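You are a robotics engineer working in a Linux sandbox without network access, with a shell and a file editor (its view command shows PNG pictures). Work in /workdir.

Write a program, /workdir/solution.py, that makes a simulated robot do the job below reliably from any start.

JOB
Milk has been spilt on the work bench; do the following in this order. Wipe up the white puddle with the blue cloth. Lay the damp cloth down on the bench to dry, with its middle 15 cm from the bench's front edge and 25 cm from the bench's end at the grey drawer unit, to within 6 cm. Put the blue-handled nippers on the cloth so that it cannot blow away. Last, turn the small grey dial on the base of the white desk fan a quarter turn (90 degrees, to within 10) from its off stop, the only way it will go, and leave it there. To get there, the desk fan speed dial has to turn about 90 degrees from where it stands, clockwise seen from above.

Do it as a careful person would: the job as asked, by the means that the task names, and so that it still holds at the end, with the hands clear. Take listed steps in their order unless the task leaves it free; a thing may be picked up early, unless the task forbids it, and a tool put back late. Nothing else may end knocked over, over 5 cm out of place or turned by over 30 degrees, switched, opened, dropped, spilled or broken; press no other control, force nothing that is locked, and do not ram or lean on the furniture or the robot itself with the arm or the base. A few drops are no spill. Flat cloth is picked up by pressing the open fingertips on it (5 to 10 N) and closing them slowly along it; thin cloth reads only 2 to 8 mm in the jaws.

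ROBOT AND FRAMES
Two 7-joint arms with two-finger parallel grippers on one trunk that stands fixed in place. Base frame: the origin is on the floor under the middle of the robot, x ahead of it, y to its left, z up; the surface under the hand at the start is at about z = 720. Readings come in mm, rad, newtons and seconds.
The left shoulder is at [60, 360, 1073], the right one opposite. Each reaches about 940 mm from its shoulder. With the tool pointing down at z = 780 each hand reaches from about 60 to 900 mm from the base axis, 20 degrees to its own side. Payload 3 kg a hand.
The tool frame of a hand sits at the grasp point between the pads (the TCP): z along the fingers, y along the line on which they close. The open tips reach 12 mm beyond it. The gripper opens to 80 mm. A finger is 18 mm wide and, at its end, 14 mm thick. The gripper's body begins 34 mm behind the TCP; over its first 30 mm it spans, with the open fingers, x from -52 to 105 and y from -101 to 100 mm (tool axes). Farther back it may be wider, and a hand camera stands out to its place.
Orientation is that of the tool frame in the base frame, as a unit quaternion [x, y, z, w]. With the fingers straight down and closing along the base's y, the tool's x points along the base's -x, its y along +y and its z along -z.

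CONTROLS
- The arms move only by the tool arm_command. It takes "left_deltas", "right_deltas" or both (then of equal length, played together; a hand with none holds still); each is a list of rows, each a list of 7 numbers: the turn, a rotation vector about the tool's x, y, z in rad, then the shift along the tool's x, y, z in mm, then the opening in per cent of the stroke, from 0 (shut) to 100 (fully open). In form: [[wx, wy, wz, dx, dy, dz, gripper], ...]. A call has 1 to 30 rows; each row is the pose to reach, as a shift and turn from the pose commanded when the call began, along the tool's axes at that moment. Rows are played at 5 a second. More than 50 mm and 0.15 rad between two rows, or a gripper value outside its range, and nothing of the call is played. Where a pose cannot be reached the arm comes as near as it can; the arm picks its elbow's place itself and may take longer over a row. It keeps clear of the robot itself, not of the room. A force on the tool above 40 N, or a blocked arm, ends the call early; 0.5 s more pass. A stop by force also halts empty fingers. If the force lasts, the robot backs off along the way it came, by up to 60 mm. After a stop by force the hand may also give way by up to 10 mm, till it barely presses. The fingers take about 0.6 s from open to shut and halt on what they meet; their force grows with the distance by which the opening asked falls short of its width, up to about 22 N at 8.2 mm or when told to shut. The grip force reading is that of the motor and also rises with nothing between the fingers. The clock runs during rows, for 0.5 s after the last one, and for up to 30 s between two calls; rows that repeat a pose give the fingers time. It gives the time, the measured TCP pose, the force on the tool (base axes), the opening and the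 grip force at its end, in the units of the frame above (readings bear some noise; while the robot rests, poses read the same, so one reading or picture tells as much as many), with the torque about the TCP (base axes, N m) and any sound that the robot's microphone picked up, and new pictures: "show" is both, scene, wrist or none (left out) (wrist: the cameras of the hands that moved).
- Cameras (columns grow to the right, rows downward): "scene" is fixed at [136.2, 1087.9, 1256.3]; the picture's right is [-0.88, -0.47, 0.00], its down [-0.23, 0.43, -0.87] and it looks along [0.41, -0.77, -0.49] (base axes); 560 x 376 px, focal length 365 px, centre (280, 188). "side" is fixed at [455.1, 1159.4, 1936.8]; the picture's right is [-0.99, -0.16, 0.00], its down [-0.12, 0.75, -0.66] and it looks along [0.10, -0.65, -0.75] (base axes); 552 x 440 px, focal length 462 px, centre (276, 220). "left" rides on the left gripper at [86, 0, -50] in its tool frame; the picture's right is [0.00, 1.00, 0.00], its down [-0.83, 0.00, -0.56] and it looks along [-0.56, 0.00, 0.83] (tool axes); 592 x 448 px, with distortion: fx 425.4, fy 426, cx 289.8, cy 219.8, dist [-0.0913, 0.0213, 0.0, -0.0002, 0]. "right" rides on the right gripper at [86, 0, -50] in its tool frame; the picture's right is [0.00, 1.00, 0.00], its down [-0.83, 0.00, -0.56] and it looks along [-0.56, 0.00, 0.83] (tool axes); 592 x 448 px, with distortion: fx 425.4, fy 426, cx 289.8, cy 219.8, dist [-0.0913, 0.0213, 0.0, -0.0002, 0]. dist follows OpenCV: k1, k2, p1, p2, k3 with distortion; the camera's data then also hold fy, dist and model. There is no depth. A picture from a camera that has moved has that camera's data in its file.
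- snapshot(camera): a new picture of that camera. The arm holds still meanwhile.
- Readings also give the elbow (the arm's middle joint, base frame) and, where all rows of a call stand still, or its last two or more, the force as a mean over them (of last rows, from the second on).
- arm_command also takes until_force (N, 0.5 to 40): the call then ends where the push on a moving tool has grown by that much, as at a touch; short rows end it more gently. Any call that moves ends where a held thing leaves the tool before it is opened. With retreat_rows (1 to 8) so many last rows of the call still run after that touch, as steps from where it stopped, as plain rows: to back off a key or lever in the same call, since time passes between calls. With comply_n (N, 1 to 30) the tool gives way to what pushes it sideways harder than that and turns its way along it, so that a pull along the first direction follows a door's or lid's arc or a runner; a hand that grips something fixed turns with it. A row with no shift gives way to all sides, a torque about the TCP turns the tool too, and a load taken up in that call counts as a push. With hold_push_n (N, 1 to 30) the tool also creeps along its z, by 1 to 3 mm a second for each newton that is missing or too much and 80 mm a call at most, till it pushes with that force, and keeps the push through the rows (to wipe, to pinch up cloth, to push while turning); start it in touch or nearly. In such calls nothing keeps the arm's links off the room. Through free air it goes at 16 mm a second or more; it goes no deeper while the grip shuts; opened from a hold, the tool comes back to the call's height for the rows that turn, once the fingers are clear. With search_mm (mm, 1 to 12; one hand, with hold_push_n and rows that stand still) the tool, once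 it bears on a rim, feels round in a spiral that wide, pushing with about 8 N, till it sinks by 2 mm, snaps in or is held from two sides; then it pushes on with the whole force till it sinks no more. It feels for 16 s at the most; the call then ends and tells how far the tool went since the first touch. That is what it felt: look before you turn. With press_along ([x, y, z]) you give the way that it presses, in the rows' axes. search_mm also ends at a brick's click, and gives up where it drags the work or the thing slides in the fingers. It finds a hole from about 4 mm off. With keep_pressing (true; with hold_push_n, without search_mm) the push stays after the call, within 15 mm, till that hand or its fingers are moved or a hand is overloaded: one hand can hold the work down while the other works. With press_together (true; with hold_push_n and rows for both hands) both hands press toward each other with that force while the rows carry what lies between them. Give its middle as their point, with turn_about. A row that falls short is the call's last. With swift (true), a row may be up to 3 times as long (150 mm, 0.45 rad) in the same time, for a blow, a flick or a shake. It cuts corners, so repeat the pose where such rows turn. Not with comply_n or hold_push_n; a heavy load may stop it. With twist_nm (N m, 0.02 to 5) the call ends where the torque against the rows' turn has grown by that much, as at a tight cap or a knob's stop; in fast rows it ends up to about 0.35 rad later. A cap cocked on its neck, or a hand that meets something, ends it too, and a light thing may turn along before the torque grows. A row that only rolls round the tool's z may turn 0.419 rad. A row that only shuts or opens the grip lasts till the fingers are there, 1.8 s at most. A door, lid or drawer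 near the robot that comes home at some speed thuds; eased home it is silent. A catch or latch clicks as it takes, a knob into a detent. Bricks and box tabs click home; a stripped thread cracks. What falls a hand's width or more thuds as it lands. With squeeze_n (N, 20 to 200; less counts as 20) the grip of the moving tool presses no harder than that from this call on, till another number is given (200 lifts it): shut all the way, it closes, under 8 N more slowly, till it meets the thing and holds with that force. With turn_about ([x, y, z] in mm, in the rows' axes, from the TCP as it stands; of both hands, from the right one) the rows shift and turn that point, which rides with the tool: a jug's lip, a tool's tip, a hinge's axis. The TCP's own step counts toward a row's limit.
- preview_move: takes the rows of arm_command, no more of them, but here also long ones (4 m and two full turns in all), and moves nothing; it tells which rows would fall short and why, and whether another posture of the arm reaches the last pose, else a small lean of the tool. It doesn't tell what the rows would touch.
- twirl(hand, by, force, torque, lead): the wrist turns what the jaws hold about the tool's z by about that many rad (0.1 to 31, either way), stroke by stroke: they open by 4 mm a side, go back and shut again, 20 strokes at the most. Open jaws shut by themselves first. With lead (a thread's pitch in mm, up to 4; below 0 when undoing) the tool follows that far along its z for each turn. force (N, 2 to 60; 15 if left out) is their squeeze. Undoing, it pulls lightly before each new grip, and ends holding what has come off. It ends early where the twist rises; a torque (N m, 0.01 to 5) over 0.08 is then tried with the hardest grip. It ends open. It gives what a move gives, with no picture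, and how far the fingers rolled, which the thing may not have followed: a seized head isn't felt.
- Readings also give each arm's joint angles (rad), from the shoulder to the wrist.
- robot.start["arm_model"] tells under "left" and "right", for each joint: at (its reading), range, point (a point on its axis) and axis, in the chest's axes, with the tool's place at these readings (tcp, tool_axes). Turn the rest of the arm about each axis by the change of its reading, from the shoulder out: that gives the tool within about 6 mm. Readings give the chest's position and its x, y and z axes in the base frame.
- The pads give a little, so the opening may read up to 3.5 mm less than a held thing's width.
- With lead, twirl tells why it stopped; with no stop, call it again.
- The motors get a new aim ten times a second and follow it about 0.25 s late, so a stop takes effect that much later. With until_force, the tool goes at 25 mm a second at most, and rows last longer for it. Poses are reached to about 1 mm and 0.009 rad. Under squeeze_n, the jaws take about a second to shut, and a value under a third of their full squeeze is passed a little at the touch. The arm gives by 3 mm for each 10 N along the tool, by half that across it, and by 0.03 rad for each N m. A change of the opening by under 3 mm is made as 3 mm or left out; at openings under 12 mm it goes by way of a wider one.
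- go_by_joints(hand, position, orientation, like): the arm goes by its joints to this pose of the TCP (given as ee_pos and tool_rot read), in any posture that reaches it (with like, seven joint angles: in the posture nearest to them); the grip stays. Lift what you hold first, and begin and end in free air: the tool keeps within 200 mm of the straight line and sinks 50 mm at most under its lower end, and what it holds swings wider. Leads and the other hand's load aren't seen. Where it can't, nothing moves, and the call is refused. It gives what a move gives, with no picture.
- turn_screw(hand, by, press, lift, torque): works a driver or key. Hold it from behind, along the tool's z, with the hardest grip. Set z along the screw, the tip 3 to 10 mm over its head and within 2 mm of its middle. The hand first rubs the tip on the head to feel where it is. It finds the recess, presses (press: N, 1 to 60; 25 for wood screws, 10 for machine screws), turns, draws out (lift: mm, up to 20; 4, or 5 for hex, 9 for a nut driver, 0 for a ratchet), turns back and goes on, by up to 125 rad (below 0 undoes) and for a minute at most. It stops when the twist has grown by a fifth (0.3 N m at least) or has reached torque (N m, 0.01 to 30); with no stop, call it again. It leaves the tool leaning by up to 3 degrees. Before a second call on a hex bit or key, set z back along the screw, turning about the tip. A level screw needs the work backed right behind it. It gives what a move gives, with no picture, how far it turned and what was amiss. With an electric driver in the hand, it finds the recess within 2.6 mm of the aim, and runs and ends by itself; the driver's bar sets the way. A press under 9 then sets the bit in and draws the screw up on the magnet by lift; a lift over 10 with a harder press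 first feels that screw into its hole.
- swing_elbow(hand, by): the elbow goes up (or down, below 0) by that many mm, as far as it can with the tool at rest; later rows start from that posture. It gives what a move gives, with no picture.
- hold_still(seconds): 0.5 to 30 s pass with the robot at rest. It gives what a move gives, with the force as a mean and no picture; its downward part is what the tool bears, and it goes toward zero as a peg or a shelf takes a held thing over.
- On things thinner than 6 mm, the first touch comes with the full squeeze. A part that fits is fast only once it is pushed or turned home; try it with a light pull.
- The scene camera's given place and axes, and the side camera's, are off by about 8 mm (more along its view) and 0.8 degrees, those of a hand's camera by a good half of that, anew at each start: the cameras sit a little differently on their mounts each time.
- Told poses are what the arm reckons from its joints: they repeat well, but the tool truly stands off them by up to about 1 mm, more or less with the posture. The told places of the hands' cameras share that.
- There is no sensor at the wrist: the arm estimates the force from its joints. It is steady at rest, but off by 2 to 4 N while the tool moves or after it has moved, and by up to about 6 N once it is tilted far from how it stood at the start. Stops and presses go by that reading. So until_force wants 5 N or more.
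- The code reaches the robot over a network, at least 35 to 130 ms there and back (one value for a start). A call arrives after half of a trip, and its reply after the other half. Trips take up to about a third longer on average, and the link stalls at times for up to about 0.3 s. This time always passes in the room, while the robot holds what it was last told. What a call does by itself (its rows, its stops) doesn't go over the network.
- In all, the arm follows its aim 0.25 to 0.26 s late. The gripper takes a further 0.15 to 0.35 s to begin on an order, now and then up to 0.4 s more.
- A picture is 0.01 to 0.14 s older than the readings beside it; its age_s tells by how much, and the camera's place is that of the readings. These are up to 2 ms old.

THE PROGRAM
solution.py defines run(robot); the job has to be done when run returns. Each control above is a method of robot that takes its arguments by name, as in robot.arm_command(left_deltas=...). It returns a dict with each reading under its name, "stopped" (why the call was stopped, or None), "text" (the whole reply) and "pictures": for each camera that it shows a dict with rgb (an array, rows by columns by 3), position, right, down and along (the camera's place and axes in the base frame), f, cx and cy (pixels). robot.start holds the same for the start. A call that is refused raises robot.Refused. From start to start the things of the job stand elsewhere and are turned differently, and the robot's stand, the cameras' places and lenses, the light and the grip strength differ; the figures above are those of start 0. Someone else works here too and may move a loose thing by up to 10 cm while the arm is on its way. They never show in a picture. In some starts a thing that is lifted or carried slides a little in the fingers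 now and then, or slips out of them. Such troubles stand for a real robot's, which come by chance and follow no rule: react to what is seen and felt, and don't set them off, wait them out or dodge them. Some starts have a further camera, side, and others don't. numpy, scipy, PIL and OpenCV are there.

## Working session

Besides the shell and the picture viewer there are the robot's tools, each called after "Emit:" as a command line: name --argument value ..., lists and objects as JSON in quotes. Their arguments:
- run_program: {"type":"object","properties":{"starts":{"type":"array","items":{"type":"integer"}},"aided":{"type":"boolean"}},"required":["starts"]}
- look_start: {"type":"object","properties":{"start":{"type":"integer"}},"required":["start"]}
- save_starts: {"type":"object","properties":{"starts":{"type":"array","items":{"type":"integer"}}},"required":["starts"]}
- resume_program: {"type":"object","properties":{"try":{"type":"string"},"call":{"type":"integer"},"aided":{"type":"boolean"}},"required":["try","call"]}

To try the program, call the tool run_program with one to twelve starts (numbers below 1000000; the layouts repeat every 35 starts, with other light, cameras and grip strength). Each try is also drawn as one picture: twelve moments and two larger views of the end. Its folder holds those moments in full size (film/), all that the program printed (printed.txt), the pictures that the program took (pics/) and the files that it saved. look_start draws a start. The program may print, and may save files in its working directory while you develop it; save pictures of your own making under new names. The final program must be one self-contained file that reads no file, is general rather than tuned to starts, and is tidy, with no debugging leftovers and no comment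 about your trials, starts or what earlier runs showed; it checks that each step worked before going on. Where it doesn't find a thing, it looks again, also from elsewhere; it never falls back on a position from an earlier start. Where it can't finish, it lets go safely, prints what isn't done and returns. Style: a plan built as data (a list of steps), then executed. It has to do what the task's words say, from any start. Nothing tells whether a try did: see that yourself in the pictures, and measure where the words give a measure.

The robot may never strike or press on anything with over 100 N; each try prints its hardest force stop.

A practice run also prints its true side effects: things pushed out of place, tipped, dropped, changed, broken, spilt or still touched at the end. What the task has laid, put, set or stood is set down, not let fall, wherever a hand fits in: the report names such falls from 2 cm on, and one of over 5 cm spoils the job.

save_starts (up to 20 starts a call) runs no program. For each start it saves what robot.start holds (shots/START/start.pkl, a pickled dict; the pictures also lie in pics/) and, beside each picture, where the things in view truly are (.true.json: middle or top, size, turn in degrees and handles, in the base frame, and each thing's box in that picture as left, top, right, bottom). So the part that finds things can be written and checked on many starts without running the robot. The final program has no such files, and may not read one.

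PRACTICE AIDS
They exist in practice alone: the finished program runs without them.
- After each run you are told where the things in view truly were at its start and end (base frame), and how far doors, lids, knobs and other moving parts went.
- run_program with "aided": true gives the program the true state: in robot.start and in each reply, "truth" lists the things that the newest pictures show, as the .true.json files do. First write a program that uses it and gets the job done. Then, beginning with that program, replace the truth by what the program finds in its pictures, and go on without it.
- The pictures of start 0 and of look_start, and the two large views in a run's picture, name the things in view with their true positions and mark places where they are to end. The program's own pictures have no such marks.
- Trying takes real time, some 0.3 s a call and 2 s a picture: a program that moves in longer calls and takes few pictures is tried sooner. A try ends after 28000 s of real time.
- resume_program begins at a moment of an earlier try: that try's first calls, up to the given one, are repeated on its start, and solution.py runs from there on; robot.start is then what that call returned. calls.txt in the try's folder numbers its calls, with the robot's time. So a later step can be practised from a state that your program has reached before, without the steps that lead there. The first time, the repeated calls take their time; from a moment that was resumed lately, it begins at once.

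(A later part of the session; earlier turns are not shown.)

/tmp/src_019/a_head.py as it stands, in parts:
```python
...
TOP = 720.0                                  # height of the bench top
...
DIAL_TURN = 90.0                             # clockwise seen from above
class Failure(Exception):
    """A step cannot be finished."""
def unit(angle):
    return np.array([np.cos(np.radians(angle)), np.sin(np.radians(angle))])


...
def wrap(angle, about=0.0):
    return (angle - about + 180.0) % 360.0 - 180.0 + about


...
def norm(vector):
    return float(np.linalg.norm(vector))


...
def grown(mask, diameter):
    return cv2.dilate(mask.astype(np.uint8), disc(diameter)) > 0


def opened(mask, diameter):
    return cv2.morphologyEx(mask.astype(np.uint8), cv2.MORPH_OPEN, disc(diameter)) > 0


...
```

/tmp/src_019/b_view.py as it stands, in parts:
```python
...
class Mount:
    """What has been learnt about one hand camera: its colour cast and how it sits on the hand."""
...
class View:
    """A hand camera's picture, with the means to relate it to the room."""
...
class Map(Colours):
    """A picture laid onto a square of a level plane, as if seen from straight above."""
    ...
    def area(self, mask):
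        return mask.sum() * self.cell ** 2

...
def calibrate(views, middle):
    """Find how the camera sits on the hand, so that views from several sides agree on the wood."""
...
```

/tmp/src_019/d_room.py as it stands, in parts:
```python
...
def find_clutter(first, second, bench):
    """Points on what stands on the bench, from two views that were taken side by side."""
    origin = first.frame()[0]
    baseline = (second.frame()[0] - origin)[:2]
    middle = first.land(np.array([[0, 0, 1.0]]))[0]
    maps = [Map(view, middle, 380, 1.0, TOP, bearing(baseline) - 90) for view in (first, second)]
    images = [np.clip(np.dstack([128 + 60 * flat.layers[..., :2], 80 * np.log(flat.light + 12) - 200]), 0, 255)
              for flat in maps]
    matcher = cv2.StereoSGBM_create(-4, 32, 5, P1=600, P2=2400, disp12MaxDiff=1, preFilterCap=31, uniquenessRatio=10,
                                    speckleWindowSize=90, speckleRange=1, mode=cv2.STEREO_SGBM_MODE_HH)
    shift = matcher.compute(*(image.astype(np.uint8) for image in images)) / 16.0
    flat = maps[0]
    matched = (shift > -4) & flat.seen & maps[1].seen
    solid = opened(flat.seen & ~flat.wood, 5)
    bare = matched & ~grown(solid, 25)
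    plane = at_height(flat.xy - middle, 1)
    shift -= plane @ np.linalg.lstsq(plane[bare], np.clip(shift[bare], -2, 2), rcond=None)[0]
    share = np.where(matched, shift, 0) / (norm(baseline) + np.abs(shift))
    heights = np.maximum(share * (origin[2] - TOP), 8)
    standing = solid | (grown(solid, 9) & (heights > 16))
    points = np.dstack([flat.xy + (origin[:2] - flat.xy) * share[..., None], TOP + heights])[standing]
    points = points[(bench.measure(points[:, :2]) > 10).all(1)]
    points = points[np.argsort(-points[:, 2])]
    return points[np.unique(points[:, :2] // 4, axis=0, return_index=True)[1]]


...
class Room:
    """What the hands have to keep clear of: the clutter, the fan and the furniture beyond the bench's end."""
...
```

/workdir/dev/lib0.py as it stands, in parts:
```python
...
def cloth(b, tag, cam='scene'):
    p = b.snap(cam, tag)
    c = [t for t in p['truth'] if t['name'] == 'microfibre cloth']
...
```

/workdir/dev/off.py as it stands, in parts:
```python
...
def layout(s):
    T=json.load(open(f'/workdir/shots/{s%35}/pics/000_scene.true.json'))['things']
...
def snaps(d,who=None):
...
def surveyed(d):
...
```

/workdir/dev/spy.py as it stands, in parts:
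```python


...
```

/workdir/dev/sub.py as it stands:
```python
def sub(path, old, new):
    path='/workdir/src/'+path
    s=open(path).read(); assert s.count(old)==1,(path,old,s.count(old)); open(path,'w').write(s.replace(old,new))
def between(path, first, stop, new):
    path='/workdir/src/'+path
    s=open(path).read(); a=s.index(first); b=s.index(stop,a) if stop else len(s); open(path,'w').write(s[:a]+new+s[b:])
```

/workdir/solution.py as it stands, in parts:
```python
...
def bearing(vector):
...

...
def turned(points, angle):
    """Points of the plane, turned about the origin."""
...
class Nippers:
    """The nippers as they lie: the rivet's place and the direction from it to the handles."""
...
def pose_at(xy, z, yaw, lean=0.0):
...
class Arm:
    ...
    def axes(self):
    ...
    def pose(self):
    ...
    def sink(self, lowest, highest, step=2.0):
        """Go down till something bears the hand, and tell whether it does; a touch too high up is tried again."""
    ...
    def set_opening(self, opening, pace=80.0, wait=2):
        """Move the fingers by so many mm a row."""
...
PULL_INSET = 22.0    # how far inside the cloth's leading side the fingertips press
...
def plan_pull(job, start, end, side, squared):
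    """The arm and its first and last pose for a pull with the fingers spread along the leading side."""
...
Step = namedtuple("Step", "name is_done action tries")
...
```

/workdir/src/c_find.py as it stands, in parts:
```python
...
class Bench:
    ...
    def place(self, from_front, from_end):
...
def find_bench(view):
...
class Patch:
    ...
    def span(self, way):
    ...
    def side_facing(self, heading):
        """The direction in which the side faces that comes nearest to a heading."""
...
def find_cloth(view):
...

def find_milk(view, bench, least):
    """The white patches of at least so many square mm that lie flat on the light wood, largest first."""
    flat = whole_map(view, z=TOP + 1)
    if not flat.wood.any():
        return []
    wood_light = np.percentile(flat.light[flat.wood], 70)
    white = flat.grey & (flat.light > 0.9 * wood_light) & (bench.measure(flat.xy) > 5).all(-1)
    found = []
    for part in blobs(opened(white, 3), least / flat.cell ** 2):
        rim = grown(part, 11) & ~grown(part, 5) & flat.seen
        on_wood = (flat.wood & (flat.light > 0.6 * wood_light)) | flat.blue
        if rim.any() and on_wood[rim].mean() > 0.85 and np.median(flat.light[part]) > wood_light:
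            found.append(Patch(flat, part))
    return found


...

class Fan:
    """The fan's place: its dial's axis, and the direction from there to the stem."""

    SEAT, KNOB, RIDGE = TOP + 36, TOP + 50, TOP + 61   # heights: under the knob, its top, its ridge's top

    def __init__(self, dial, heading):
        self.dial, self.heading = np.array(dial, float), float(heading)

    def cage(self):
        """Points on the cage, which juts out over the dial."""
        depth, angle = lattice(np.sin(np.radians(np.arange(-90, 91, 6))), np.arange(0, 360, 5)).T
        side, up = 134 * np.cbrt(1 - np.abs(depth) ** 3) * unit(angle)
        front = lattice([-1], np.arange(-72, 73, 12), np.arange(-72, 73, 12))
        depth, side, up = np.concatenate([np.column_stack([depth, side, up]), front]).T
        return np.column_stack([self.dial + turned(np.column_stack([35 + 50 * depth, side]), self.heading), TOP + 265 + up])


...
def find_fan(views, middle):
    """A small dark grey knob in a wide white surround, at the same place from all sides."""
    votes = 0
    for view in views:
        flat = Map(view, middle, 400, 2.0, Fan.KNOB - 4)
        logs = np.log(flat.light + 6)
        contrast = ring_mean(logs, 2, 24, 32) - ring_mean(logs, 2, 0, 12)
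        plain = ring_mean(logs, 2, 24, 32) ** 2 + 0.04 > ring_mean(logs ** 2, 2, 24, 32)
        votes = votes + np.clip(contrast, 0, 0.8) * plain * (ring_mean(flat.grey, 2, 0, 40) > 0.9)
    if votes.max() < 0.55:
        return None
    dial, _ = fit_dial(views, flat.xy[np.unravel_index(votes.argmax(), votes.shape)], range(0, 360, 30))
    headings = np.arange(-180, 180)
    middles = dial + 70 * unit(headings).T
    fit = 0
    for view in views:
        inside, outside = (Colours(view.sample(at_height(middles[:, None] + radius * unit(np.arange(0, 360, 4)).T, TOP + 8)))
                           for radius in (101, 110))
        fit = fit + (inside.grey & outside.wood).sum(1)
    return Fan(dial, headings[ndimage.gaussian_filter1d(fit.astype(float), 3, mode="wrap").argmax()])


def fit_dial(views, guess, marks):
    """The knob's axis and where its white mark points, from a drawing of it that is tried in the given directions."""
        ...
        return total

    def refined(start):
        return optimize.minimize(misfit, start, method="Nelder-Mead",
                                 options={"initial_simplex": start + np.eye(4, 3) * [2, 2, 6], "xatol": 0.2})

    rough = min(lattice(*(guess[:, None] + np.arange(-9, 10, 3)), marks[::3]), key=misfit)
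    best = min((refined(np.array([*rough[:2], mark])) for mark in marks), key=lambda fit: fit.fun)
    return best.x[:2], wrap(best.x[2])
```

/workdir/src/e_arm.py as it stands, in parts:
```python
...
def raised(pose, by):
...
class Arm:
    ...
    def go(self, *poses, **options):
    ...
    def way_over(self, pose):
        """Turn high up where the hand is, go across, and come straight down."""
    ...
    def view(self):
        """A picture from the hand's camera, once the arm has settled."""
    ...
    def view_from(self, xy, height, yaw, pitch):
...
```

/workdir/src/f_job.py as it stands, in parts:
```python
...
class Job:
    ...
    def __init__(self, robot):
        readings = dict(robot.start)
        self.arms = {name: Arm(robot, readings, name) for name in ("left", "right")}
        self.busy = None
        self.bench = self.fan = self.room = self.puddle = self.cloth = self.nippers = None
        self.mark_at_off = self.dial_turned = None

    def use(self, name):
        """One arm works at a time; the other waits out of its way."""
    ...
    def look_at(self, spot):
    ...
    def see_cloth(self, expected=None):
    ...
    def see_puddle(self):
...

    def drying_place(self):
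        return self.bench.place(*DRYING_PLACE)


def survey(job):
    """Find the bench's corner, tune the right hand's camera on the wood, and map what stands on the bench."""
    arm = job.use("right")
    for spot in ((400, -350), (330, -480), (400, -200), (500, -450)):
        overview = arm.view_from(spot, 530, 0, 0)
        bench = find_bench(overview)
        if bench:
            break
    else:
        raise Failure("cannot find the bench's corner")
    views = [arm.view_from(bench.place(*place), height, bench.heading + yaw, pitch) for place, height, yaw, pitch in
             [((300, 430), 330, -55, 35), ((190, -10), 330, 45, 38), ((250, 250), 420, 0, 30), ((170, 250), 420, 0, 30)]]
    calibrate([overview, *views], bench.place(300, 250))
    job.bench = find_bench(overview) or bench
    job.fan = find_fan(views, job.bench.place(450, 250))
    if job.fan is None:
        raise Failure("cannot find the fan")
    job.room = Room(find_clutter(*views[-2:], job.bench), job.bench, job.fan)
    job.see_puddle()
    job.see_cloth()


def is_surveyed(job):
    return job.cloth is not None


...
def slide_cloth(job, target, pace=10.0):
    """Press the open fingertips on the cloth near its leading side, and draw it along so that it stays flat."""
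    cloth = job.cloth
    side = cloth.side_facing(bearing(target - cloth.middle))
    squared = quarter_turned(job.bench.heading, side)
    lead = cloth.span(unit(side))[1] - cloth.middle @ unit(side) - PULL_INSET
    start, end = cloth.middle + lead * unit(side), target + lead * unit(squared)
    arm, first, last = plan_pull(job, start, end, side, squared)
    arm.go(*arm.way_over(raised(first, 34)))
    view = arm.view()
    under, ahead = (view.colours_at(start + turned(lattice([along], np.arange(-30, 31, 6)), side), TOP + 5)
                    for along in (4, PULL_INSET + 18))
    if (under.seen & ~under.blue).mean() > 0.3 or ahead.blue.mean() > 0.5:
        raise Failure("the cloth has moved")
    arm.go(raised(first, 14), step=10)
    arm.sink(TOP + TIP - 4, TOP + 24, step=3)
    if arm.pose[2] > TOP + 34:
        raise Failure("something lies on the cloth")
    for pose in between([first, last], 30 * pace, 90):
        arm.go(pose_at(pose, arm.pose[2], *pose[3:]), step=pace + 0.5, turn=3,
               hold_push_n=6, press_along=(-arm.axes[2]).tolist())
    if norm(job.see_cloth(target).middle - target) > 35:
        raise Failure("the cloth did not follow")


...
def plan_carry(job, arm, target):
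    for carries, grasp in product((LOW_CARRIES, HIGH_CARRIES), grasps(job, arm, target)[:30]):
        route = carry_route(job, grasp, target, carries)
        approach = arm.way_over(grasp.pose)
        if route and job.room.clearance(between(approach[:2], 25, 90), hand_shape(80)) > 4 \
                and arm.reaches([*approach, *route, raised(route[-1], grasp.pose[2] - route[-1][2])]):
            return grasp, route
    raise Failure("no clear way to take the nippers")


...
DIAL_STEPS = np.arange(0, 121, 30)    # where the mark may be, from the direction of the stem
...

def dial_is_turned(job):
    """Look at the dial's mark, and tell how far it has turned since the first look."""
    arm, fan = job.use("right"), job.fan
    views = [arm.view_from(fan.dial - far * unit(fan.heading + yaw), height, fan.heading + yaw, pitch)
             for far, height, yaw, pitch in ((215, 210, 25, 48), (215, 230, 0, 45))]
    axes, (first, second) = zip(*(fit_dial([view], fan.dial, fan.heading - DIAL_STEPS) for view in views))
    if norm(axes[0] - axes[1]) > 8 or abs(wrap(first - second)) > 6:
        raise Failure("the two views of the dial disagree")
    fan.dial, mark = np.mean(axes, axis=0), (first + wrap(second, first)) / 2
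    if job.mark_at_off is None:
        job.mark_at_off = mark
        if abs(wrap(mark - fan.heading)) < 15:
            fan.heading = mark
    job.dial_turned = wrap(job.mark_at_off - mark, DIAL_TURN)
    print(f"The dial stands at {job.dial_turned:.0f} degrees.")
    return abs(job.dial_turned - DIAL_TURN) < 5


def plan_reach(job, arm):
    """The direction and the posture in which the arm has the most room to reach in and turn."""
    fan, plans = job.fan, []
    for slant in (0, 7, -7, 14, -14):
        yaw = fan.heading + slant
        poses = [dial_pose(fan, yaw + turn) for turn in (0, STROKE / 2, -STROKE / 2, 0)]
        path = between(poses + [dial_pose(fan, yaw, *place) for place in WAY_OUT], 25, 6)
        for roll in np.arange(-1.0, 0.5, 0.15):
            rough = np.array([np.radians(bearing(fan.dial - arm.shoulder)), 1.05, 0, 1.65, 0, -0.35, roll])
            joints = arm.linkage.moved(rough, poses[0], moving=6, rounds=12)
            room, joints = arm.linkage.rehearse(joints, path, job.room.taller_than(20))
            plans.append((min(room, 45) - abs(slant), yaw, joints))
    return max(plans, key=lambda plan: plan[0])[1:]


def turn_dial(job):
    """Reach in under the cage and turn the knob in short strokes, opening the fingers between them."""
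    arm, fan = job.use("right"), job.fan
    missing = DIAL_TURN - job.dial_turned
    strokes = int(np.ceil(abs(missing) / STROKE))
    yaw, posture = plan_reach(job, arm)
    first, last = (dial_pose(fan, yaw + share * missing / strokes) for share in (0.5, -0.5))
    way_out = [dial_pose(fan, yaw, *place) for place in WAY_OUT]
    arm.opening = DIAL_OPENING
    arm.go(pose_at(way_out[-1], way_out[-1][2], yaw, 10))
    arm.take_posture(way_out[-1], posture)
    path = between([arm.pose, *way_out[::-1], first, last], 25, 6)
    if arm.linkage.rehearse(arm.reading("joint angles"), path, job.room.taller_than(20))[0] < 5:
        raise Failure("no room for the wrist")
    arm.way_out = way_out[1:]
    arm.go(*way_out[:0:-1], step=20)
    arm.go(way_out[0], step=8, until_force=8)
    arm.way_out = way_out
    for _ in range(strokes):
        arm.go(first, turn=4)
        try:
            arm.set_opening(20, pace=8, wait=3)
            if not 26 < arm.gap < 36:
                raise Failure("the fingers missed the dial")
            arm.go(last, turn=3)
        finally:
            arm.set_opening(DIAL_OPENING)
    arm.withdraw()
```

```bash
cd /workdir && cat > /tmp/e.py <<'E'
exec(open('/workdir/dev/sub.py').read())
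between('f_job.py','def survey(job):','def is_surveyed','''def room_views(job):
    """Views of the bench's end from the left, from the right, and two side by side from the front."""
    arm, bench = job.use("right"), job.bench
    return [arm.view_from(bench.place(*place), height, bench.heading + yaw, pitch) for place, height, yaw, pitch in
            [((300, 430), 330, -55, 35), ((190, -10), 330, 45, 38), ((250, 250), 420, 0, 30), ((170, 250), 420, 0, 30)]]


def map_room(job, views):
    job.see_fan(views)
    job.room = Room(find_clutter(*views[-2:], job.bench), job.bench, job.fan)


def survey(job):
    """Find the bench's corner, tune the right hand's camera on the wood, and map what stands on the bench."""
    for spot in ((400, -350), (330, -480), (400, -200), (500, -450)):
        overview = job.use("right").view_from(spot, 530, 0, 0)
        job.bench = find_bench(overview)
        if job.bench:
            break
    else:
        raise Failure("cannot find the bench's corner")
    views = room_views(job)
    calibrate([overview, *views], job.bench.place(300, 250))
    job.bench = find_bench(overview) or job.bench
    map_room(job, views)
    job.see_puddle()
    job.see_cloth()


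''')
sub('f_job.py','''    def drying_place(self):''','''    def see_fan(self, views):
        lookouts = [(420, 100), (420, 350), (380, 550)]
        while (fan := find_fan(views, self.bench.place(450, 250))) is None:
            if not lookouts:
                raise Failure("cannot find the fan")
            views = [*views, self.use("right").look_at(self.bench.place(*lookouts.pop(0)))]
        if self.fan is None or norm(fan.dial - self.fan.dial) > 8:
            self.fan = fan

    def drying_place(self):''')
sub('f_job.py','''        self.mark_at_off = self.dial_turned = None
''','''        self.dial_turned, self.dial_gripped = None, False
''')
sub('f_job.py','''    raise Failure("no clear way to take the nippers")
''','''    map_room(job, room_views(job))
    raise Failure("no clear way to take the nippers")
''')
between('f_job.py','def dial_is_turned','def plan_reach','''def dial_is_turned(job):
    """Look at the dial's mark from two sides; at the off stop it points to the fan's stem."""
    arm, fan = job.use("right"), job.fan
    views = [arm.view_from(fan.dial - far * unit(fan.heading + yaw), height, fan.heading + yaw, pitch)
             for far, height, yaw, pitch in ((215, 210, 25, 48), (215, 230, 0, 45))]
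    first, second = (fit_dial([view], fan.dial, fan.heading - DIAL_STEPS) for view in views)
    if min(first.likeness, second.likeness) < 0.35 or norm(first.axis - second.axis) > 8 \\
            or abs(wrap(first.mark - second.mark)) > 6:
        map_room(job, room_views(job))
        raise Failure("the dial is not seen where it was")
    fan.dial, mark = (first.axis + second.axis) / 2, (first.mark + wrap(second.mark, first.mark)) / 2
    if not job.dial_gripped and abs(wrap(mark - fan.heading)) < 15:
        fan.heading = mark
    job.dial_turned = wrap(fan.heading - mark, DIAL_TURN)
    print(f"The dial stands at {job.dial_turned:.0f} degrees.")
    return abs(job.dial_turned - DIAL_TURN) < 5


''')
sub('f_job.py','''                raise Failure("the fingers missed the dial")
''','''                raise Failure("the fingers missed the dial")
            job.dial_gripped = True
''')
sub('c_find.py','''    dial, _ = fit_dial(views, flat.xy[np.unravel_index(votes.argmax(), votes.shape)], range(0, 360, 30))
''','''    dial = fit_dial(views, flat.xy[np.unravel_index(votes.argmax(), votes.shape)], range(0, 360, 30)).axis
''')
sub('c_find.py','''    return best.x[:2], wrap(best.x[2])
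''','''    return Dial(best.x[:2], wrap(best.x[2]), -best.fun / max(len(crops), 1))
''')
sub('c_find.py','''class Fan:
''','''Dial = namedtuple("Dial", "axis mark likeness")


class Fan:
''')
sub('d_room.py','''    solid = opened(flat.seen & ~flat.wood, 5)
    bare = matched & ~grown(solid, 25)
''','''    cloth = grown(opened(flat.blue, 45), 15)
    solid = opened(flat.seen & ~flat.wood & ~cloth, 5)
    bare = matched & ~grown(solid, 25) & ~cloth
''')
E
python3 /tmp/e.py; cat > /tmp/d3.py <<'E'
exec(open('/workdir/dev/off.py').read())
from multiprocessing import Pool
def one(d):
    m,b,V=surveyed(d); corner,_=layout(int(d.split('start')[1])); true=corner+[580,150]; S=snaps(d,'dial_is_turned'); s=d
    W=[View(o['pic'],m,80) for o in S]
    s+=' good '+' '.join('%.2f'%fit_dial([w],true,3-DIAL_STEPS).likeness for w in W)
    s+=' off '+' '.join((lambda f:'%.2f/%.0f'%(f.likeness,norm(f.axis-true)))(fit_dial([W[k%2]],true+r*unit(a),3-DIAL_STEPS)) for k,(r,a) in enumerate([(18,0),(25,90),(30,200),(45,300),(70,20),(100,120)]))
    return s
if __name__=='__main__':
    with Pool(2) as P:
        for s in P.map(one,sys.argv[1:]): print(s)
E
python3 /tmp/d3.py $(cd runs; ls -d 019_* 021_*)
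```

```text
019_start106 good 0.84 0.78 0.81 0.78 off 0.20/14 0.10/25 0.12/38 0.09/41 0.14/71 0.41/92
019_start109 good 0.82 0.80 0.83 0.76 off 0.18/14 0.16/18 0.12/38 0.07/41 0.15/86 0.45/93
019_start112 good 0.83 0.79 0.83 0.75 off 0.21/14 0.13/22 0.10/25 0.07/39 0.15/87 0.38/96
019_start121 good 0.75 0.72 0.71 0.64 off 0.17/16 0.19/25 0.18/43 0.10/49 0.13/71 0.41/95
019_start127 good 0.82 0.79 0.85 0.75 off 0.19/11 0.15/18 0.12/42 0.07/40 0.15/69 0.39/95
019_start129 good 0.76 0.77 0.78 0.70 off 0.16/15 0.12/23 0.12/43 0.07/39 0.12/69 0.36/93
019_start134 good 0.82 0.78 0.81 0.70 off 0.17/13 0.11/25 0.10/24 0.06/41 0.15/85 0.44/93
019_start135 good 0.82 0.80 0.83 0.76 off 0.21/13 0.15/22 0.12/24 0.06/38 0.16/71 0.22/90
021_start141 good 0.83 0.81 0.83 0.76 off 0.16/13 0.12/24 0.12/36 0.07/41 0.16/88 0.31/93
021_start142 good 0.80 0.80 0.82 0.76 off 0.15/13 0.11/24 0.12/40 0.07/50 0.16/89 0.38/93
021_start143 good 0.79 0.79 0.81 0.77 off 0.20/14 0.13/23 0.08/26 0.05/39 0.15/85 0.36/94
021_start145 good 0.79 0.78 0.80 0.72 off 0.21/13 0.12/23 0.17/43 0.08/39 0.15/72 0.41/92
021_start146 good 0.83 0.79 0.83 0.76 off 0.16/13 0.12/24 0.11/40 0.06/40 0.15/72 0.21/89
021_start151 good 0.79 0.78 0.82 0.73 off 0.20/12 0.19/24 0.10/38 0.07/40 0.13/66 0.43/93
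021_start153 good 0.83 0.81 0.85 0.81 off 0.16/14 0.12/24 0.09/27 0.05/40 0.15/83 0.32/93
021_start157 good 0.81 0.77 0.83 0.66 off 0.20/19 0.14/19 0.09/42 0.06/42 0.14/87 0.40/93
021_start159 good 0.83 0.80 0.84 0.77 off 0.18/11 0.15/23 0.07/19 0.08/41 0.15/83 0.45/93
021_start160 good 0.79 0.78 0.82 0.76 off 0.20/17 0.14/21 0.12/22 0.07/43 0.13/76 0.45/92
021_start161 good 0.78 0.79 0.81 0.77 off 0.20/15 0.13/26 0.16/43 0.09/42 0.14/73 0.43/93
021_start163 good 0.83 0.81 0.83 0.81 0.79 0.77 off 0.19/13 0.19/23 0.25/21 0.05/39 0.15/81 0.18/89
```

```bash
cd /workdir && cat > /tmp/e.py <<'E'
exec(open('/workdir/dev/sub.py').read())
sub('f_job.py','min(first.likeness, second.likeness) < 0.35','first.likeness + second.likeness < 0.9')
E
python3 /tmp/e.py; cat > dev/faults.py <<'E'

# ======== fault injection (dev only)
import os as _os
_S = int(_os.getcwd().split('start')[-1]); _F = FAULTS[_S]; _done = set()
def _once(k):
    if k in _F and k not in _done:
        _done.add(k); print('FAULT', k); return True
_slide, _move, _dial, _findn, _go = slide_cloth, move_nippers, dial_is_turned, find_nippers, Arm.go
def slide_cloth(job, target, pace=10.0):
    if _once('cloth'):
        job.cloth.points = job.cloth.points + _F['cloth']; job.cloth.middle = job.cloth.middle + _F['cloth']
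    _slide(job, target, pace)
_state = {}
def move_nippers(job, target):
    if _once('nip'):
        job.nippers = Nippers(job.nippers.rivet + _F['nip'], job.nippers.heading + 20)
    _state['final'] = norm(target - job.drying_place()) < 40
    _move(job, target)
def _spy_go(self, *poses, **k):
    if self.opening == 0 and len(poses) == 3 and _state['final'] and _once('drop'):
        way = poses[1] - self.pose; far = norm(way[:2])
        _go(self, self.pose + way * max(far - _F['drop'], 0) / far, **k)
        self.set_opening(30); self.set_opening(0); raise Failure('left the tool')
    if 20 < self.opening < 50 and len(poses) == 1 and k == {'step': 15} and poses[0][2] < 760 and _once('late'):
        poses = (poses[0] + [*turned(_F['late'], poses[0][3]), 0, 0, 0],)
    _go(self, *poses, **k)
Arm.go = _spy_go
def _dial_hook(job):
    if _once('fan'):
        job.fan.dial = job.fan.dial + _F['fan']
    return _dial(job)
PLAN = [s._replace(is_done=_dial_hook) if s.is_done is _dial else s for s in PLAN]
E
(cat src/[a-z]_*.py; echo "FAULTS={166:dict(cloth=(-60,60),nip=(-50,-40),fan=(-60,70),drop=100),167:dict(cloth=(40,-80),late=(0,18),drop=70),174:dict(cloth=(-20,20),late=(0,45),drop=135,fan=(-20,-15))}"; cat dev/faults.py dev/spy.py) > solution.py
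```

```text
(no output)
```

Emit:
run_program --starts '[166,167,174]'

```text
start 166: the program ran to its end; ended at 358 s after 241 calls; force stops 0; side effects: none; picture: runs/022_start166/film.png
truly, at the start (base frame, mm): microfibre cloth middle [553.0, 248.0, 723.0], its own corners [[453.0, 351.0, 725.0], [448.0, 154.0, 723.0], [646.0, 148.0, 723.0], [652.0, 345.0, 724.0]], 100% lying open; bare front of the bench top [375.0, 130.0, 720.0], turned -90.0 degrees; blue end nippers middle [551.0, -231.0, 725.0], turned 21.0 degrees; desk fan speed dial middle [835.0, -300.0, 767.0], turned to 0.0 degrees (shut 0.0, open 120.0); desk fan vanes middle [863.0, -300.0, 985.0], turned to 0.0 degrees (shut 0.0, open 180.0); single runner middle [650.0, 70.0, 742.0], turned -90.0 degrees; single notch middle [605.0, 70.0, 726.0], turned -90.0 degrees; spare end of the long tie wire middle [565.0, 71.0, 720.0], turned to 0.0 degrees (shut -130.0, open 130.0); handle of the blue end nippers middle [560.0, -248.0, 725.0], turned to 15.0 degrees (shut 0.0, open 15.0); single runner middle [650.0, 25.0, 742.0], turned -70.0 degrees; single notch middle [605.0, 25.0, 726.0], turned -75.0 degrees; spare end of the long tie wire middle [566.0, 36.0, 720.0], turned 91.0 degrees; single runner middle [650.0, -20.0, 742.0], turned -50.0 degrees; shaft with a handle middle [688.0, 350.0, 728.0], turned -177.0 degrees; single notch middle [605.0, -20.0, 726.0], turned -60.0 degrees; white tub middle [750.0, -10.0, 753.0], turned -90.0 degrees
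truly, at the end (base frame, mm): microfibre cloth middle [400.0, -205.0, 723.0], its own corners [[303.0, -100.0, 725.0], [295.0, -297.0, 723.0], [491.0, -305.0, 723.0], [501.0, -112.0, 724.0]], 100% lying open; bare front of the bench top [375.0, 130.0, 720.0], turned -90.0 degrees; blue end nippers middle [395.0, -197.0, 730.0], turned 23.0 degrees; desk fan speed dial middle [834.0, -301.0, 767.0], turned to 90.8 degrees (shut 0.0, open 120.0)
truly, parts that move: desk fan speed dial turns from 0 (shut) to 120 (open) degrees: 0 at the start, 0 to 90.8 on the way, 90.8 at the end; desk fan vanes turns from 0 (shut) to 180 (open) degrees: 0 at the start, 0 to 30073.2 on the way, 30073.2 at the end; spare end of the long tie wire turns from -130 (shut) to 130 (open) degrees: 0 at the start, 0 to 0 on the way, 0 at the end; handle of the blue end nippers turns from 0 (shut) to 15 (open) degrees: 15 at the start, 15 to 15 on the way, 15 at the end; spare end of the long tie wire turns from -130 (shut) to 130 (open) degrees: 0 at the start, 0 to 0 on the way, 0 at the end; spare end of the long tie wire turns from -130 (shut) to 130 (open) degrees: 0 at the start, 0 to 0 on the way, 0 at the end; spare end of the long tie wire turns from -130 (shut) to 130 (open) degrees: 0 at the start, 0 to 0 on the way, 0 at the end; spare end of the long tie wire turns from -130 (shut) to 130 (open) degrees: 0 at the start, 0 to 0 on the way, 0 at the end
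FAULT nip
clear the cloth's way to the puddle: the nippers have moved
FAULT cloth
wipe up the milk: the cloth has moved
FAULT drop
put the nippers on the cloth: left the tool
FAULT fan
turn the fan's dial: the dial is not seen where it was
The dial stands at 0 degrees.
The dial stands at 93 degrees.
All done.

start 167: the program ran to its end; ended at 361 s after 232 calls; force stops 0; side effects: none; picture: runs/022_start167/film.png
truly, at the start (base frame, mm): microfibre cloth middle [503.0, 248.0, 723.0], its own corners [[403.0, 351.0, 725.0], [398.0, 154.0, 723.0], [596.0, 148.0, 723.0], [602.0, 345.0, 724.0]], 100% lying open; bare front of the bench top [325.0, 130.0, 720.0], turned -90.0 degrees; blue end nippers middle [380.0, -149.0, 725.0], turned 48.0 degrees; desk fan speed dial middle [785.0, -300.0, 767.0], turned to 0.0 degrees (shut 0.0, open 120.0); parts scale tare button middle [784.0, 165.0, 739.0], slid to -0.0 (shut 0.0, open 2.0); single runner middle [600.0, 70.0, 742.0], turned -90.0 degrees; single runner middle [600.0, 25.0, 742.0], turned -70.0 degrees; single notch middle [555.0, 70.0, 726.0], turned -90.0 degrees; white tub middle [700.0, -10.0, 753.0], turned -90.0 degrees; shaft with a handle middle [638.0, 350.0, 728.0], turned -177.0 degrees; umbrella shaft middle [673.0, 350.0, 724.0], turned 0.0 degrees; umbrella shaft middle [707.0, 350.0, 724.0], turned 0.0 degrees; desk fan vanes middle [813.0, -300.0, 985.0], turned to 0.0 degrees (shut 0.0, open 180.0); single notch middle [555.0, 25.0, 726.0], turned -75.0 degrees; parts scale middle [870.0, 220.0, 729.0], turned -90.0 degrees; single runner middle [600.0, -20.0, 742.0], turned -50.0 degrees
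truly, at the end (base frame, mm): microfibre cloth middle [352.0, -201.0, 723.0], its own corners [[255.0, -99.0, 725.0], [248.0, -296.0, 723.0], [444.0, -295.0, 723.0], [450.0, -104.0, 724.0]], 100% lying open; bare front of the bench top [325.0, 130.0, 720.0], turned -90.0 degrees; blue end nippers middle [342.0, -198.0, 730.0], turned 50.0 degrees; desk fan speed dial middle [785.0, -300.0, 767.0], turned to 89.8 degrees (shut 0.0, open 120.0); hand brush middle [560.0, -870.0, 929.0], turned -90.0 degrees
truly, parts that move: desk fan speed dial turns from 0 (shut) to 120 (open) degrees: 0 at the start, 0 to 89.9 on the way, 89.8 at the end; parts scale tare button slides from 0 (shut) to 2 (open) mm: -0 at the start, -0 to -0 on the way, -0 at the end; desk fan vanes turns from 0 (shut) to 180 (open) degrees: 0 at the start, 0 to 28860.9 on the way, 28860.9 at the end; handle of the blue end nippers turns from 0 (shut) to 15 (open) degrees: 15 at the start, 15 to 15 on the way, 15 at the end; spare end of the long tie wire turns from -130 (shut) to 130 (open) degrees: 0 at the start, 0 to 0 on the way, 0 at the end; spare end of the long tie wire turns from -130 (shut) to 130 (open) degrees: 0 at the start, 0 to 0 on the way, 0 at the end; spare end of the long tie wire turns from -130 (shut) to 130 (open) degrees: 0 at the start, 0 to 0 on the way, 0 at the end; spare end of the long tie wire turns from -130 (shut) to 130 (open) degrees: 0 at the start, 0 to 0 on the way, 0 at the end
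FAULT late
clear the cloth's way to the puddle: the fingers did not get down beside the nippers
FAULT cloth
wipe up the milk: the cloth has moved
FAULT drop
put the nippers on the cloth: left the tool
The dial stands at 0 degrees.
The dial stands at 92 degrees.
All done.

start 174: the program ran to its end; ended at 394 s after 245 calls; force stops 0; side effects: none; picture: runs/022_start174/film.png
truly, at the start (base frame, mm): microfibre cloth middle [553.0, 248.0, 723.0], its own corners [[453.0, 351.0, 725.0], [448.0, 154.0, 723.0], [646.0, 148.0, 723.0], [652.0, 345.0, 724.0]], 100% lying open; bare front of the bench top [375.0, 130.0, 720.0], turned -90.0 degrees; blue end nippers middle [474.0, -328.0, 725.0], turned 79.0 degrees; desk fan speed dial middle [835.0, -300.0, 767.0], turned to 0.0 degrees (shut 0.0, open 120.0); single notch middle [605.0, 70.0, 726.0], turned -90.0 degrees; single runner middle [650.0, 70.0, 742.0], turned -90.0 degrees; spare end of the long tie wire middle [545.0, 71.0, 720.0], turned to 0.0 degrees (shut -130.0, open 130.0); spare end of the long tie wire middle [525.0, 71.0, 720.0], turned to 0.0 degrees (shut -130.0, open 130.0); spare end of the long tie wire middle [565.0, 54.0, 720.0], turned to -0.0 degrees (shut -130.0, open 130.0); spare end of the long tie wire middle [545.0, 54.0, 720.0], turned to -0.0 degrees (shut -130.0, open 130.0); spare end of the long tie wire middle [525.0, 54.0, 720.0], turned to -0.0 degrees (shut -130.0, open 130.0); spare end of the long tie wire middle [566.0, 36.0, 720.0], turned 91.0 degrees; spare end of the long tie wire middle [546.0, 36.0, 720.0], turned 91.0 degrees; single notch middle [605.0, 25.0, 726.0], turned -75.0 degrees; single runner middle [650.0, 25.0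, 742.0], turned -70.0 degrees; spare end of the long tie wire middle [526.0, 36.0, 720.0], turned 91.0 degrees
truly, at the end (base frame, mm): microfibre cloth middle [396.0, -199.0, 723.0], its own corners [[293.0, -100.0, 725.0], [297.0, -297.0, 723.0], [493.0, -295.0, 723.0], [491.0, -98.0, 724.0]], 100% lying open; bare front of the bench top [375.0, 130.0, 720.0], turned -90.0 degrees; blue end nippers middle [390.0, -197.0, 730.0], turned 77.0 degrees; desk fan speed dial middle [835.0, -302.0, 767.0], turned to 91.3 degrees (shut 0.0, open 120.0)
truly, parts that move: desk fan speed dial turns from 0 (shut) to 120 (open) degrees: 0 at the start, 0 to 91.3 on the way, 91.3 at the end; spare end of the long tie wire turns from -130 (shut) to 130 (open) degrees: 0 at the start, 0 to 0 on the way, 0 at the end; spare end of the long tie wire turns from -130 (shut) to 130 (open) degrees: 0 at the start, 0 to 0 on the way, 0 at the end; spare end of the long tie wire turns from -130 (shut) to 130 (open) degrees: -0 at the start, -0 to -0 on the way, -0 at the end; spare end of the long tie wire turns from -130 (shut) to 130 (open) degrees: -0 at the start, -0 to -0 on the way, -0 at the end; spare end of the long tie wire turns from -130 (shut) to 130 (open) degrees: -0 at the start, -0 to -0 on the way, -0 at the end; desk fan vanes turns from 0 (shut) to 180 (open) degrees: 0 at the start, 0 to 32197.6 on the way, 32197.6 at the end; handle of the blue end nippers turns from 0 (shut) to 15 (open) degrees: 15 at the start, 15 to 15 on the way, 15 at the end
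FAULT late
clear the cloth's way to the puddle: the fingers missed the nippers
FAULT cloth
wipe up the milk: the cloth has moved
FAULT drop
put the nippers on the cloth: left the tool
FAULT fan
turn the fan's dial: the dial is not seen where it was
The dial stands at 0 degrees.
The dial stands at 90 degrees.
All done.
```

```bash
cd /workdir && cat > /tmp/e.py <<'E'
exec(open('/workdir/dev/sub.py').read())
between('f_job.py','''    arm.go(*arm.way_over(raised(first, 34)))''','''        raise Failure("the cloth has moved")''','''    arm.go(*arm.way_over(raised(first, 54)))
    if cloth_has_moved(arm.view(), cloth):
''')
sub('c_find.py','''def find_milk(''','''def cloth_has_moved(view, cloth):
    """Whether a close view shows a broad strip of wood where the cloth was, or of cloth where it wasn't."""
    flat = Map(view, cloth.middle, 180, 2.0, TOP + 4)
    covered = spatial.cKDTree(cloth.points).query(flat.xy, distance_upper_bound=3)[0] < 3
    wrong = (flat.wood & ~grown(~covered, 11)) | (flat.blue & ~grown(covered, 11))
    return flat.area(opened(wrong, 9)) > 500


def find_milk(''')
E
python3 /tmp/e.py; cat > /tmp/h.py <<'E'
exec(open('/workdir/dev/off.py').read())
from multiprocessing import Pool
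import copy
def slack(view,cloth):
    flat = Map(view, cloth.middle, 180, 2.0, TOP + 4)
    covered = spatial.cKDTree(cloth.points).query(flat.xy, distance_upper_bound=3)[0] < 3
    for k in range(1,40,2):
        wrong = (flat.wood & ~grown(~covered, k)) | (flat.blue & ~grown(covered, k))
        if flat.area(opened(wrong, 9)) <= 500: return k
def one(d):
    m,b,V=surveyed(d); M={'left':Mount(),'right':m}; s=d; cloth=None
    for o in snaps(d)[5:]:
        v=View(o['pic'],M[o['cam']],o['gap'])
        if 'see_cloth' in o['who']: cloth=find_cloth(v)
        elif o['who'][1]=='slide_cloth':
            hits=''
            for a in range(0,360,90):
                for r in range(10,100,10):
                    c=copy.copy(cloth); c.points=c.points+r*unit(a); c.middle=c.middle+r*unit(a)
                    if cloth_has_moved(v,c): break
                hits+=str(r//10)
            s+='  %s %d %s'%(cloth_has_moved(v,cloth),slack(v,cloth),hits)
    return s
if __name__=='__main__':
    with Pool(2) as P:
        for s in P.map(one,sys.argv[1:]): print(s)
E
python3 /tmp/h.py $(cd runs; ls -d 017_* 019_* 021_*)
```

```text
017_start113  False 1 3535  False 1 9483  False 1 5343  False 1 6343
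017_start123  False 1 3545  False 1 5344  False 1 5343  False 1 4244
017_start130  False 1 4935  False 1 5353  False 1 8394  False 1 5353
017_start133  False 1 3545  False 1 5344  False 1 5353  False 1 5353
019_start106  False 1 3636  False 1 4343  False 1 4343  False 1 5353
019_start109  False 1 3535  False 1 5443  False 1 5443  False 1 7463
019_start112  False 1 4636  False 1 5344  False 1 5354  False 1 5343
019_start121  False 1 3544  False 1 9393  False 1 5344  False 1 6353
019_start127  False 1 4735  False 1 5343  False 1 5354  False 1 4344
019_start129  False 1 3535  False 1 5344  False 1 5344  False 1 8453
019_start134  False 1 3535  False 1 6234  False 1 5244  False 1 5344
019_start135  False 1 3435  False 1 4353  False 1 5244  False 1 4353
021_start141  False 1 3535  False 1 4443  False 1 4443  False 1 4343
021_start142  False 1 3535  False 1 8343  False 1 5343  False 1 4333
021_start143  False 1 3535  False 1 5443  False 1 5343  False 1 5353
021_start145  False 1 4635  False 1 5343  False 1 5343  False 1 5353
021_start146  False 1 3534  False 1 5344  False 1 5343  False 1 4343
021_start151  False 1 3544  False 1 6353  False 1 5254  False 1 6353
021_start153  False 1 3535  False 1 5343  False 1 5343  False 1 6343
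021_start157  False 1 3535  False 1 4343  False 1 5343  False 1 4333
021_start159  False 1 4535  False 1 5344  False 1 5344  False 1 4353
021_start160  False 1 4939  False 1 5343  False 1 5343  False 1 8472
021_start161  False 1 3535  False 1 4344  False 1 5344  False 1 4344
021_start163  False 1 3535  False 1 5344  False 1 5442  False 1 5353
```

```bash
cd /workdir && sed -i 's/(flat.wood \& ~grown(~covered, 11)) | (flat.blue \& ~grown(covered, 11))/(flat.wood \& ~grown(~covered, 7)) | (flat.blue \& ~grown(covered, 7))/' src/c_find.py && grep -n "grown(covered" src/c_find.py && cat > dev/pre.py <<'E'

# ======== physical displacement first (dev only)
import os as _os
_shift, _turn = PRE[int(_os.getcwd().split('start')[-1])]
def _pre(job):
    job.tested = True
    goal = job.cloth.middle + _shift
    cloth = job.cloth
    side = cloth.side_facing(bearing(goal - cloth.middle)); lead = cloth.span(unit(side))[1] - cloth.middle @ unit(side) - PULL_INSET
    arm, first, last = plan_pull(job, cloth.middle + lead * unit(side), goal + lead * unit(side + _turn), side, side + _turn)
    arm.go(*arm.way_over(raised(first, 14))); arm.sink(TOP + 8, TOP + 24)
    arm.go(pose_at(last, arm.pose[2], *last[3:]), step=6, turn=2, hold_push_n=6, press_along=(-arm.axes[2]).tolist())
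    c = job.see_cloth(goal); print('PRE', c.middle.round(), c.side_facing(0), c.area)
PLAN.insert(1, Step("pre", lambda job: hasattr(job, 'tested'), _pre, 1))
PLAN[:] = PLAN[:6]
E
(cat src/[a-z]_*.py; echo "PRE={150:((-45,90),-30),165:((-85,50),40),173:((-75,-65),25)}"; cat dev/pre.py dev/spy.py) > solution.py
```

```text
83:    wrong = (flat.wood & ~grown(~covered, 7)) | (flat.blue & ~grown(covered, 7))
```

Emit:
run_program --starts '[150,165,173]'

```text
start 150: the program ran to its end; ended at 203 s after 113 calls; force stops 0; side effects: none; picture: runs/023_start150/film.png
truly, at the start (base frame, mm): microfibre cloth middle [503.0, 398.0, 723.0], its own corners [[403.0, 501.0, 725.0], [398.0, 304.0, 723.0], [596.0, 298.0, 723.0], [602.0, 495.0, 724.0]], 100% lying open; bare front of the bench top [325.0, 280.0, 720.0], turned -90.0 degrees; blue end nippers middle [638.0, -149.0, 725.0], turned 93.0 degrees; desk fan speed dial middle [785.0, -150.0, 767.0], turned to 0.0 degrees (shut 0.0, open 120.0); desk fan vanes middle [813.0, -150.0, 985.0], turned to 0.0 degrees (shut 0.0, open 180.0); single notch middle [555.0, 220.0, 726.0], turned -90.0 degrees; single runner middle [600.0, 220.0, 742.0], turned -90.0 degrees; spare end of the long tie wire middle [515.0, 221.0, 720.0], turned to 0.0 degrees (shut -130.0, open 130.0); spare end of the long tie wire middle [495.0, 221.0, 720.0], turned to 0.0 degrees (shut -130.0, open 130.0); spare end of the long tie wire middle [475.0, 221.0, 720.0], turned to 0.0 degrees (shut -130.0, open 130.0); spare end of the long tie wire middle [515.0, 204.0, 720.0], turned to -0.0 degrees (shut -130.0, open 130.0); spare end of the long tie wire middle [495.0, 204.0, 720.0], turned to -0.0 degrees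 (shut -130.0, open 130.0); spare end of the long tie wire middle [475.0, 204.0, 720.0], turned to -0.0 degrees (shut -130.0, open 130.0); spare end of the long tie wire middle [496.0, 186.0, 720.0], turned 91.0 degrees; single notch middle [555.0, 175.0, 726.0], turned -75.0 degrees; single runner middle [600.0, 175.0, 742.0], turned -70.0 degrees
truly, at the end (base frame, mm): microfibre cloth middle [348.0, -52.0, 723.0], its own corners [[247.0, 49.0, 725.0], [247.0, -148.0, 723.0], [443.0, -151.0, 723.0], [446.0, 46.0, 724.0]], 100% lying open; bare front of the bench top [325.0, 280.0, 720.0], turned -90.0 degrees; blue end nippers middle [638.0, -149.0, 725.0], turned 93.0 degrees; desk fan speed dial middle [785.0, -150.0, 767.0], turned to 0.0 degrees (shut 0.0, open 120.0); hand brush middle [560.0, -720.0, 929.0], turned -90.0 degrees; shaft with a handle middle [638.0, 500.0, 728.0], turned -177.0 degrees
truly, parts that move: desk fan speed dial turns from 0 (shut) to 120 (open) degrees: 0 at the start, 0 to 0 on the way, 0 at the end; desk fan vanes turns from 0 (shut) to 180 (open) degrees: 0 at the start, 0 to 0 on the way, 0 at the end; spare end of the long tie wire turns from -130 (shut) to 130 (open) degrees: 0 at the start, 0 to 0 on the way, 0 at the end; spare end of the long tie wire turns from -130 (shut) to 130 (open) degrees: 0 at the start, 0 to 0 on the way, 0 at the end; spare end of the long tie wire turns from -130 (shut) to 130 (open) degrees: 0 at the start, 0 to 0 on the way, 0 at the end; spare end of the long tie wire turns from -130 (shut) to 130 (open) degrees: -0 at the start, -0 to -0 on the way, -0 at the end; spare end of the long tie wire turns from -130 (shut) to 130 (open) degrees: -0 at the start, -0 to -0 on the way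, -0 at the end; spare end of the long tie wire turns from -130 (shut) to 130 (open) degrees: -0 at the start, -0 to -0 on the way, -0 at the end
PRE [461. 484.] -29.744884490966797 39720.0
All done.

start 165: the program ran to its end; ended at 244 s after 138 calls; force stops 0; side effects: none; picture: runs/023_start165/film.png
truly, at the start (base frame, mm): microfibre cloth middle [502.0, 98.0, 723.0], its own corners [[403.0, 202.0, 725.0], [398.0, 5.0, 723.0], [596.0, -2.0, 723.0], [602.0, 195.0, 724.0]], 100% lying open; bare front of the bench top [325.0, -20.0, 720.0], turned -90.0 degrees; blue end nippers middle [355.0, -392.0, 725.0], turned -106.0 degrees; desk fan speed dial middle [785.0, -450.0, 767.0], turned to 0.0 degrees (shut 0.0, open 120.0); spare end of the long tie wire middle [475.0, -79.0, 720.0], turned to 0.0 degrees (shut -130.0, open 130.0); spare end of the long tie wire middle [515.0, -79.0, 720.0], turned to 0.0 degrees (shut -130.0, open 130.0); single notch middle [555.0, -80.0, 726.0], turned -90.0 degrees; spare end of the long tie wire middle [475.0, -96.0, 720.0], turned to -0.0 degrees (shut -130.0, open 130.0); spare end of the long tie wire middle [495.0, -96.0, 720.0], turned to -0.0 degrees (shut -130.0, open 130.0); single runner middle [600.0, -80.0, 742.0], turned -90.0 degrees; spare end of the long tie wire middle [496.0, -114.0, 720.0], turned 91.0 degrees; spare end of the long tie wire middle [516.0, -114.0, 720.0], turned 91.0 degrees; single notch middle [555.0, -125.0, 726.0], turned -75.0 degrees; single runner middle [600.0, -125.0, 742.0], turned -70.0 degrees; desk fan vanes middle [813.0, -450.0, 985.0], turned to 0.0 degrees (shut 0.0, open 180.0); shaft with a handle middle [638.0, 200.0, 728.0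], turned -177.0 degrees
truly, at the end (base frame, mm): microfibre cloth middle [348.0, -349.0, 723.0], its own corners [[246.0, -248.0, 725.0], [247.0, -445.0, 723.0], [442.0, -447.0, 723.0], [444.0, -249.0, 724.0]], 100% lying open; bare front of the bench top [325.0, -20.0, 720.0], turned -90.0 degrees; blue end nippers middle [547.0, -381.0, 725.0], turned -108.0 degrees; desk fan speed dial middle [785.0, -450.0, 767.0], turned to 0.0 degrees (shut 0.0, open 120.0); handle of the blue end nippers middle [528.0, -376.0, 725.0], turned to 15.0 degrees (shut 0.0, open 15.0); umbrella handle middle [637.0, 491.0, 732.0], turned -177.0 degrees
truly, parts that move: desk fan speed dial turns from 0 (shut) to 120 (open) degrees: 0 at the start, 0 to 0 on the way, 0 at the end; spare end of the long tie wire turns from -130 (shut) to 130 (open) degrees: 0 at the start, 0 to 0 on the way, 0 at the end; spare end of the long tie wire turns from -130 (shut) to 130 (open) degrees: 0 at the start, 0 to 0 on the way, 0 at the end; spare end of the long tie wire turns from -130 (shut) to 130 (open) degrees: -0 at the start, -0 to -0 on the way, -0 at the end; spare end of the long tie wire turns from -130 (shut) to 130 (open) degrees: -0 at the start, -0 to -0 on the way, -0 at the end; desk fan vanes turns from 0 (shut) to 180 (open) degrees: 0 at the start, 0 to 0 on the way, 0 at the end; handle of the blue end nippers turns from 0 (shut) to 15 (open) degrees: 15 at the start, 15 to 15 on the way, 15 at the end; spare end of the long tie wire turns from -130 (shut) to 130 (open) degrees: 0 at the start, 0 to 0 on the way, 0 at the end
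PRE [424. 135.] 33.326290130615234 40108.0
All done.

start 173: the program ran to its end; ended at 208 s after 118 calls; force stops 0; side effects: none; picture: runs/023_start173/film.png
truly, at the start (base frame, mm): microfibre cloth middle [552.0, 148.0, 723.0], its own corners [[453.0, 252.0, 725.0], [448.0, 55.0, 723.0], [646.0, 48.0, 723.0], [652.0, 245.0, 724.0]], 100% lying open; bare front of the bench top [375.0, 30.0, 720.0], turned -90.0 degrees; blue end nippers middle [728.0, -381.0, 725.0], turned -72.0 degrees; desk fan speed dial middle [835.0, -400.0, 767.0], turned to 0.0 degrees (shut 0.0, open 120.0); spare end of the long tie wire middle [545.0, -29.0, 720.0], turned to 0.0 degrees (shut -130.0, open 130.0); spare end of the long tie wire middle [525.0, -29.0, 720.0], turned to 0.0 degrees (shut -130.0, open 130.0); single notch middle [605.0, -30.0, 726.0], turned -90.0 degrees; single runner middle [650.0, -30.0, 742.0], turned -90.0 degrees; spare end of the long tie wire middle [545.0, -46.0, 720.0], turned to -0.0 degrees (shut -130.0, open 130.0); spare end of the long tie wire middle [525.0, -46.0, 720.0], turned to -0.0 degrees (shut -130.0, open 130.0); spare end of the long tie wire middle [565.0, -46.0, 720.0], turned to -0.0 degrees (shut -130.0, open 130.0); spare end of the long tie wire middle [546.0, -64.0, 720.0], turned 91.0 degrees; spare end of the long tie wire middle [526.0, -64.0, 720.0], turned 91.0 degrees; single notch middle [605.0, -75.0, 726.0], turned -75.0 degrees; single runner middle [650.0, -75.0, 742.0], turned -70.0 degrees; shaft with a handle middle [688.0, 250.0, 728.0], turned -177.0 degrees
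truly, at the end (base frame, mm): microfibre cloth middle [397.0, -300.0, 723.0], its own corners [[295.0, -199.0, 725.0], [295.0, -397.0, 723.0], [491.0, -399.0, 723.0], [494.0, -201.0, 724.0]], 100% lying open; bare front of the bench top [375.0, 30.0, 720.0], turned -90.0 degrees; blue end nippers middle [728.0, -381.0, 725.0], turned -72.0 degrees; desk fan speed dial middle [835.0, -400.0, 767.0], turned to 0.0 degrees (shut 0.0, open 120.0)
truly, parts that move: desk fan speed dial turns from 0 (shut) to 120 (open) degrees: 0 at the start, 0 to 0 on the way, 0 at the end; spare end of the long tie wire turns from -130 (shut) to 130 (open) degrees: 0 at the start, 0 to 0 on the way, 0 at the end; spare end of the long tie wire turns from -130 (shut) to 130 (open) degrees: 0 at the start, 0 to 0 on the way, 0 at the end; spare end of the long tie wire turns from -130 (shut) to 130 (open) degrees: -0 at the start, -0 to -0 on the way, -0 at the end; spare end of the long tie wire turns from -130 (shut) to 130 (open) degrees: -0 at the start, -0 to -0 on the way, -0 at the end; spare end of the long tie wire turns from -130 (shut) to 130 (open) degrees: -0 at the start, -0 to -0 on the way, -0 at the end; desk fan vanes turns from 0 (shut) to 180 (open) degrees: 0 at the start, 0 to 0 on the way, 0 at the end; spare end of the long tie wire turns from -130 (shut) to 130 (open) degrees: 0 at the start, 0 to 0 on the way, 0 at the end
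PRE [476.  85.] 23.702646255493164 40836.0
All done.
```

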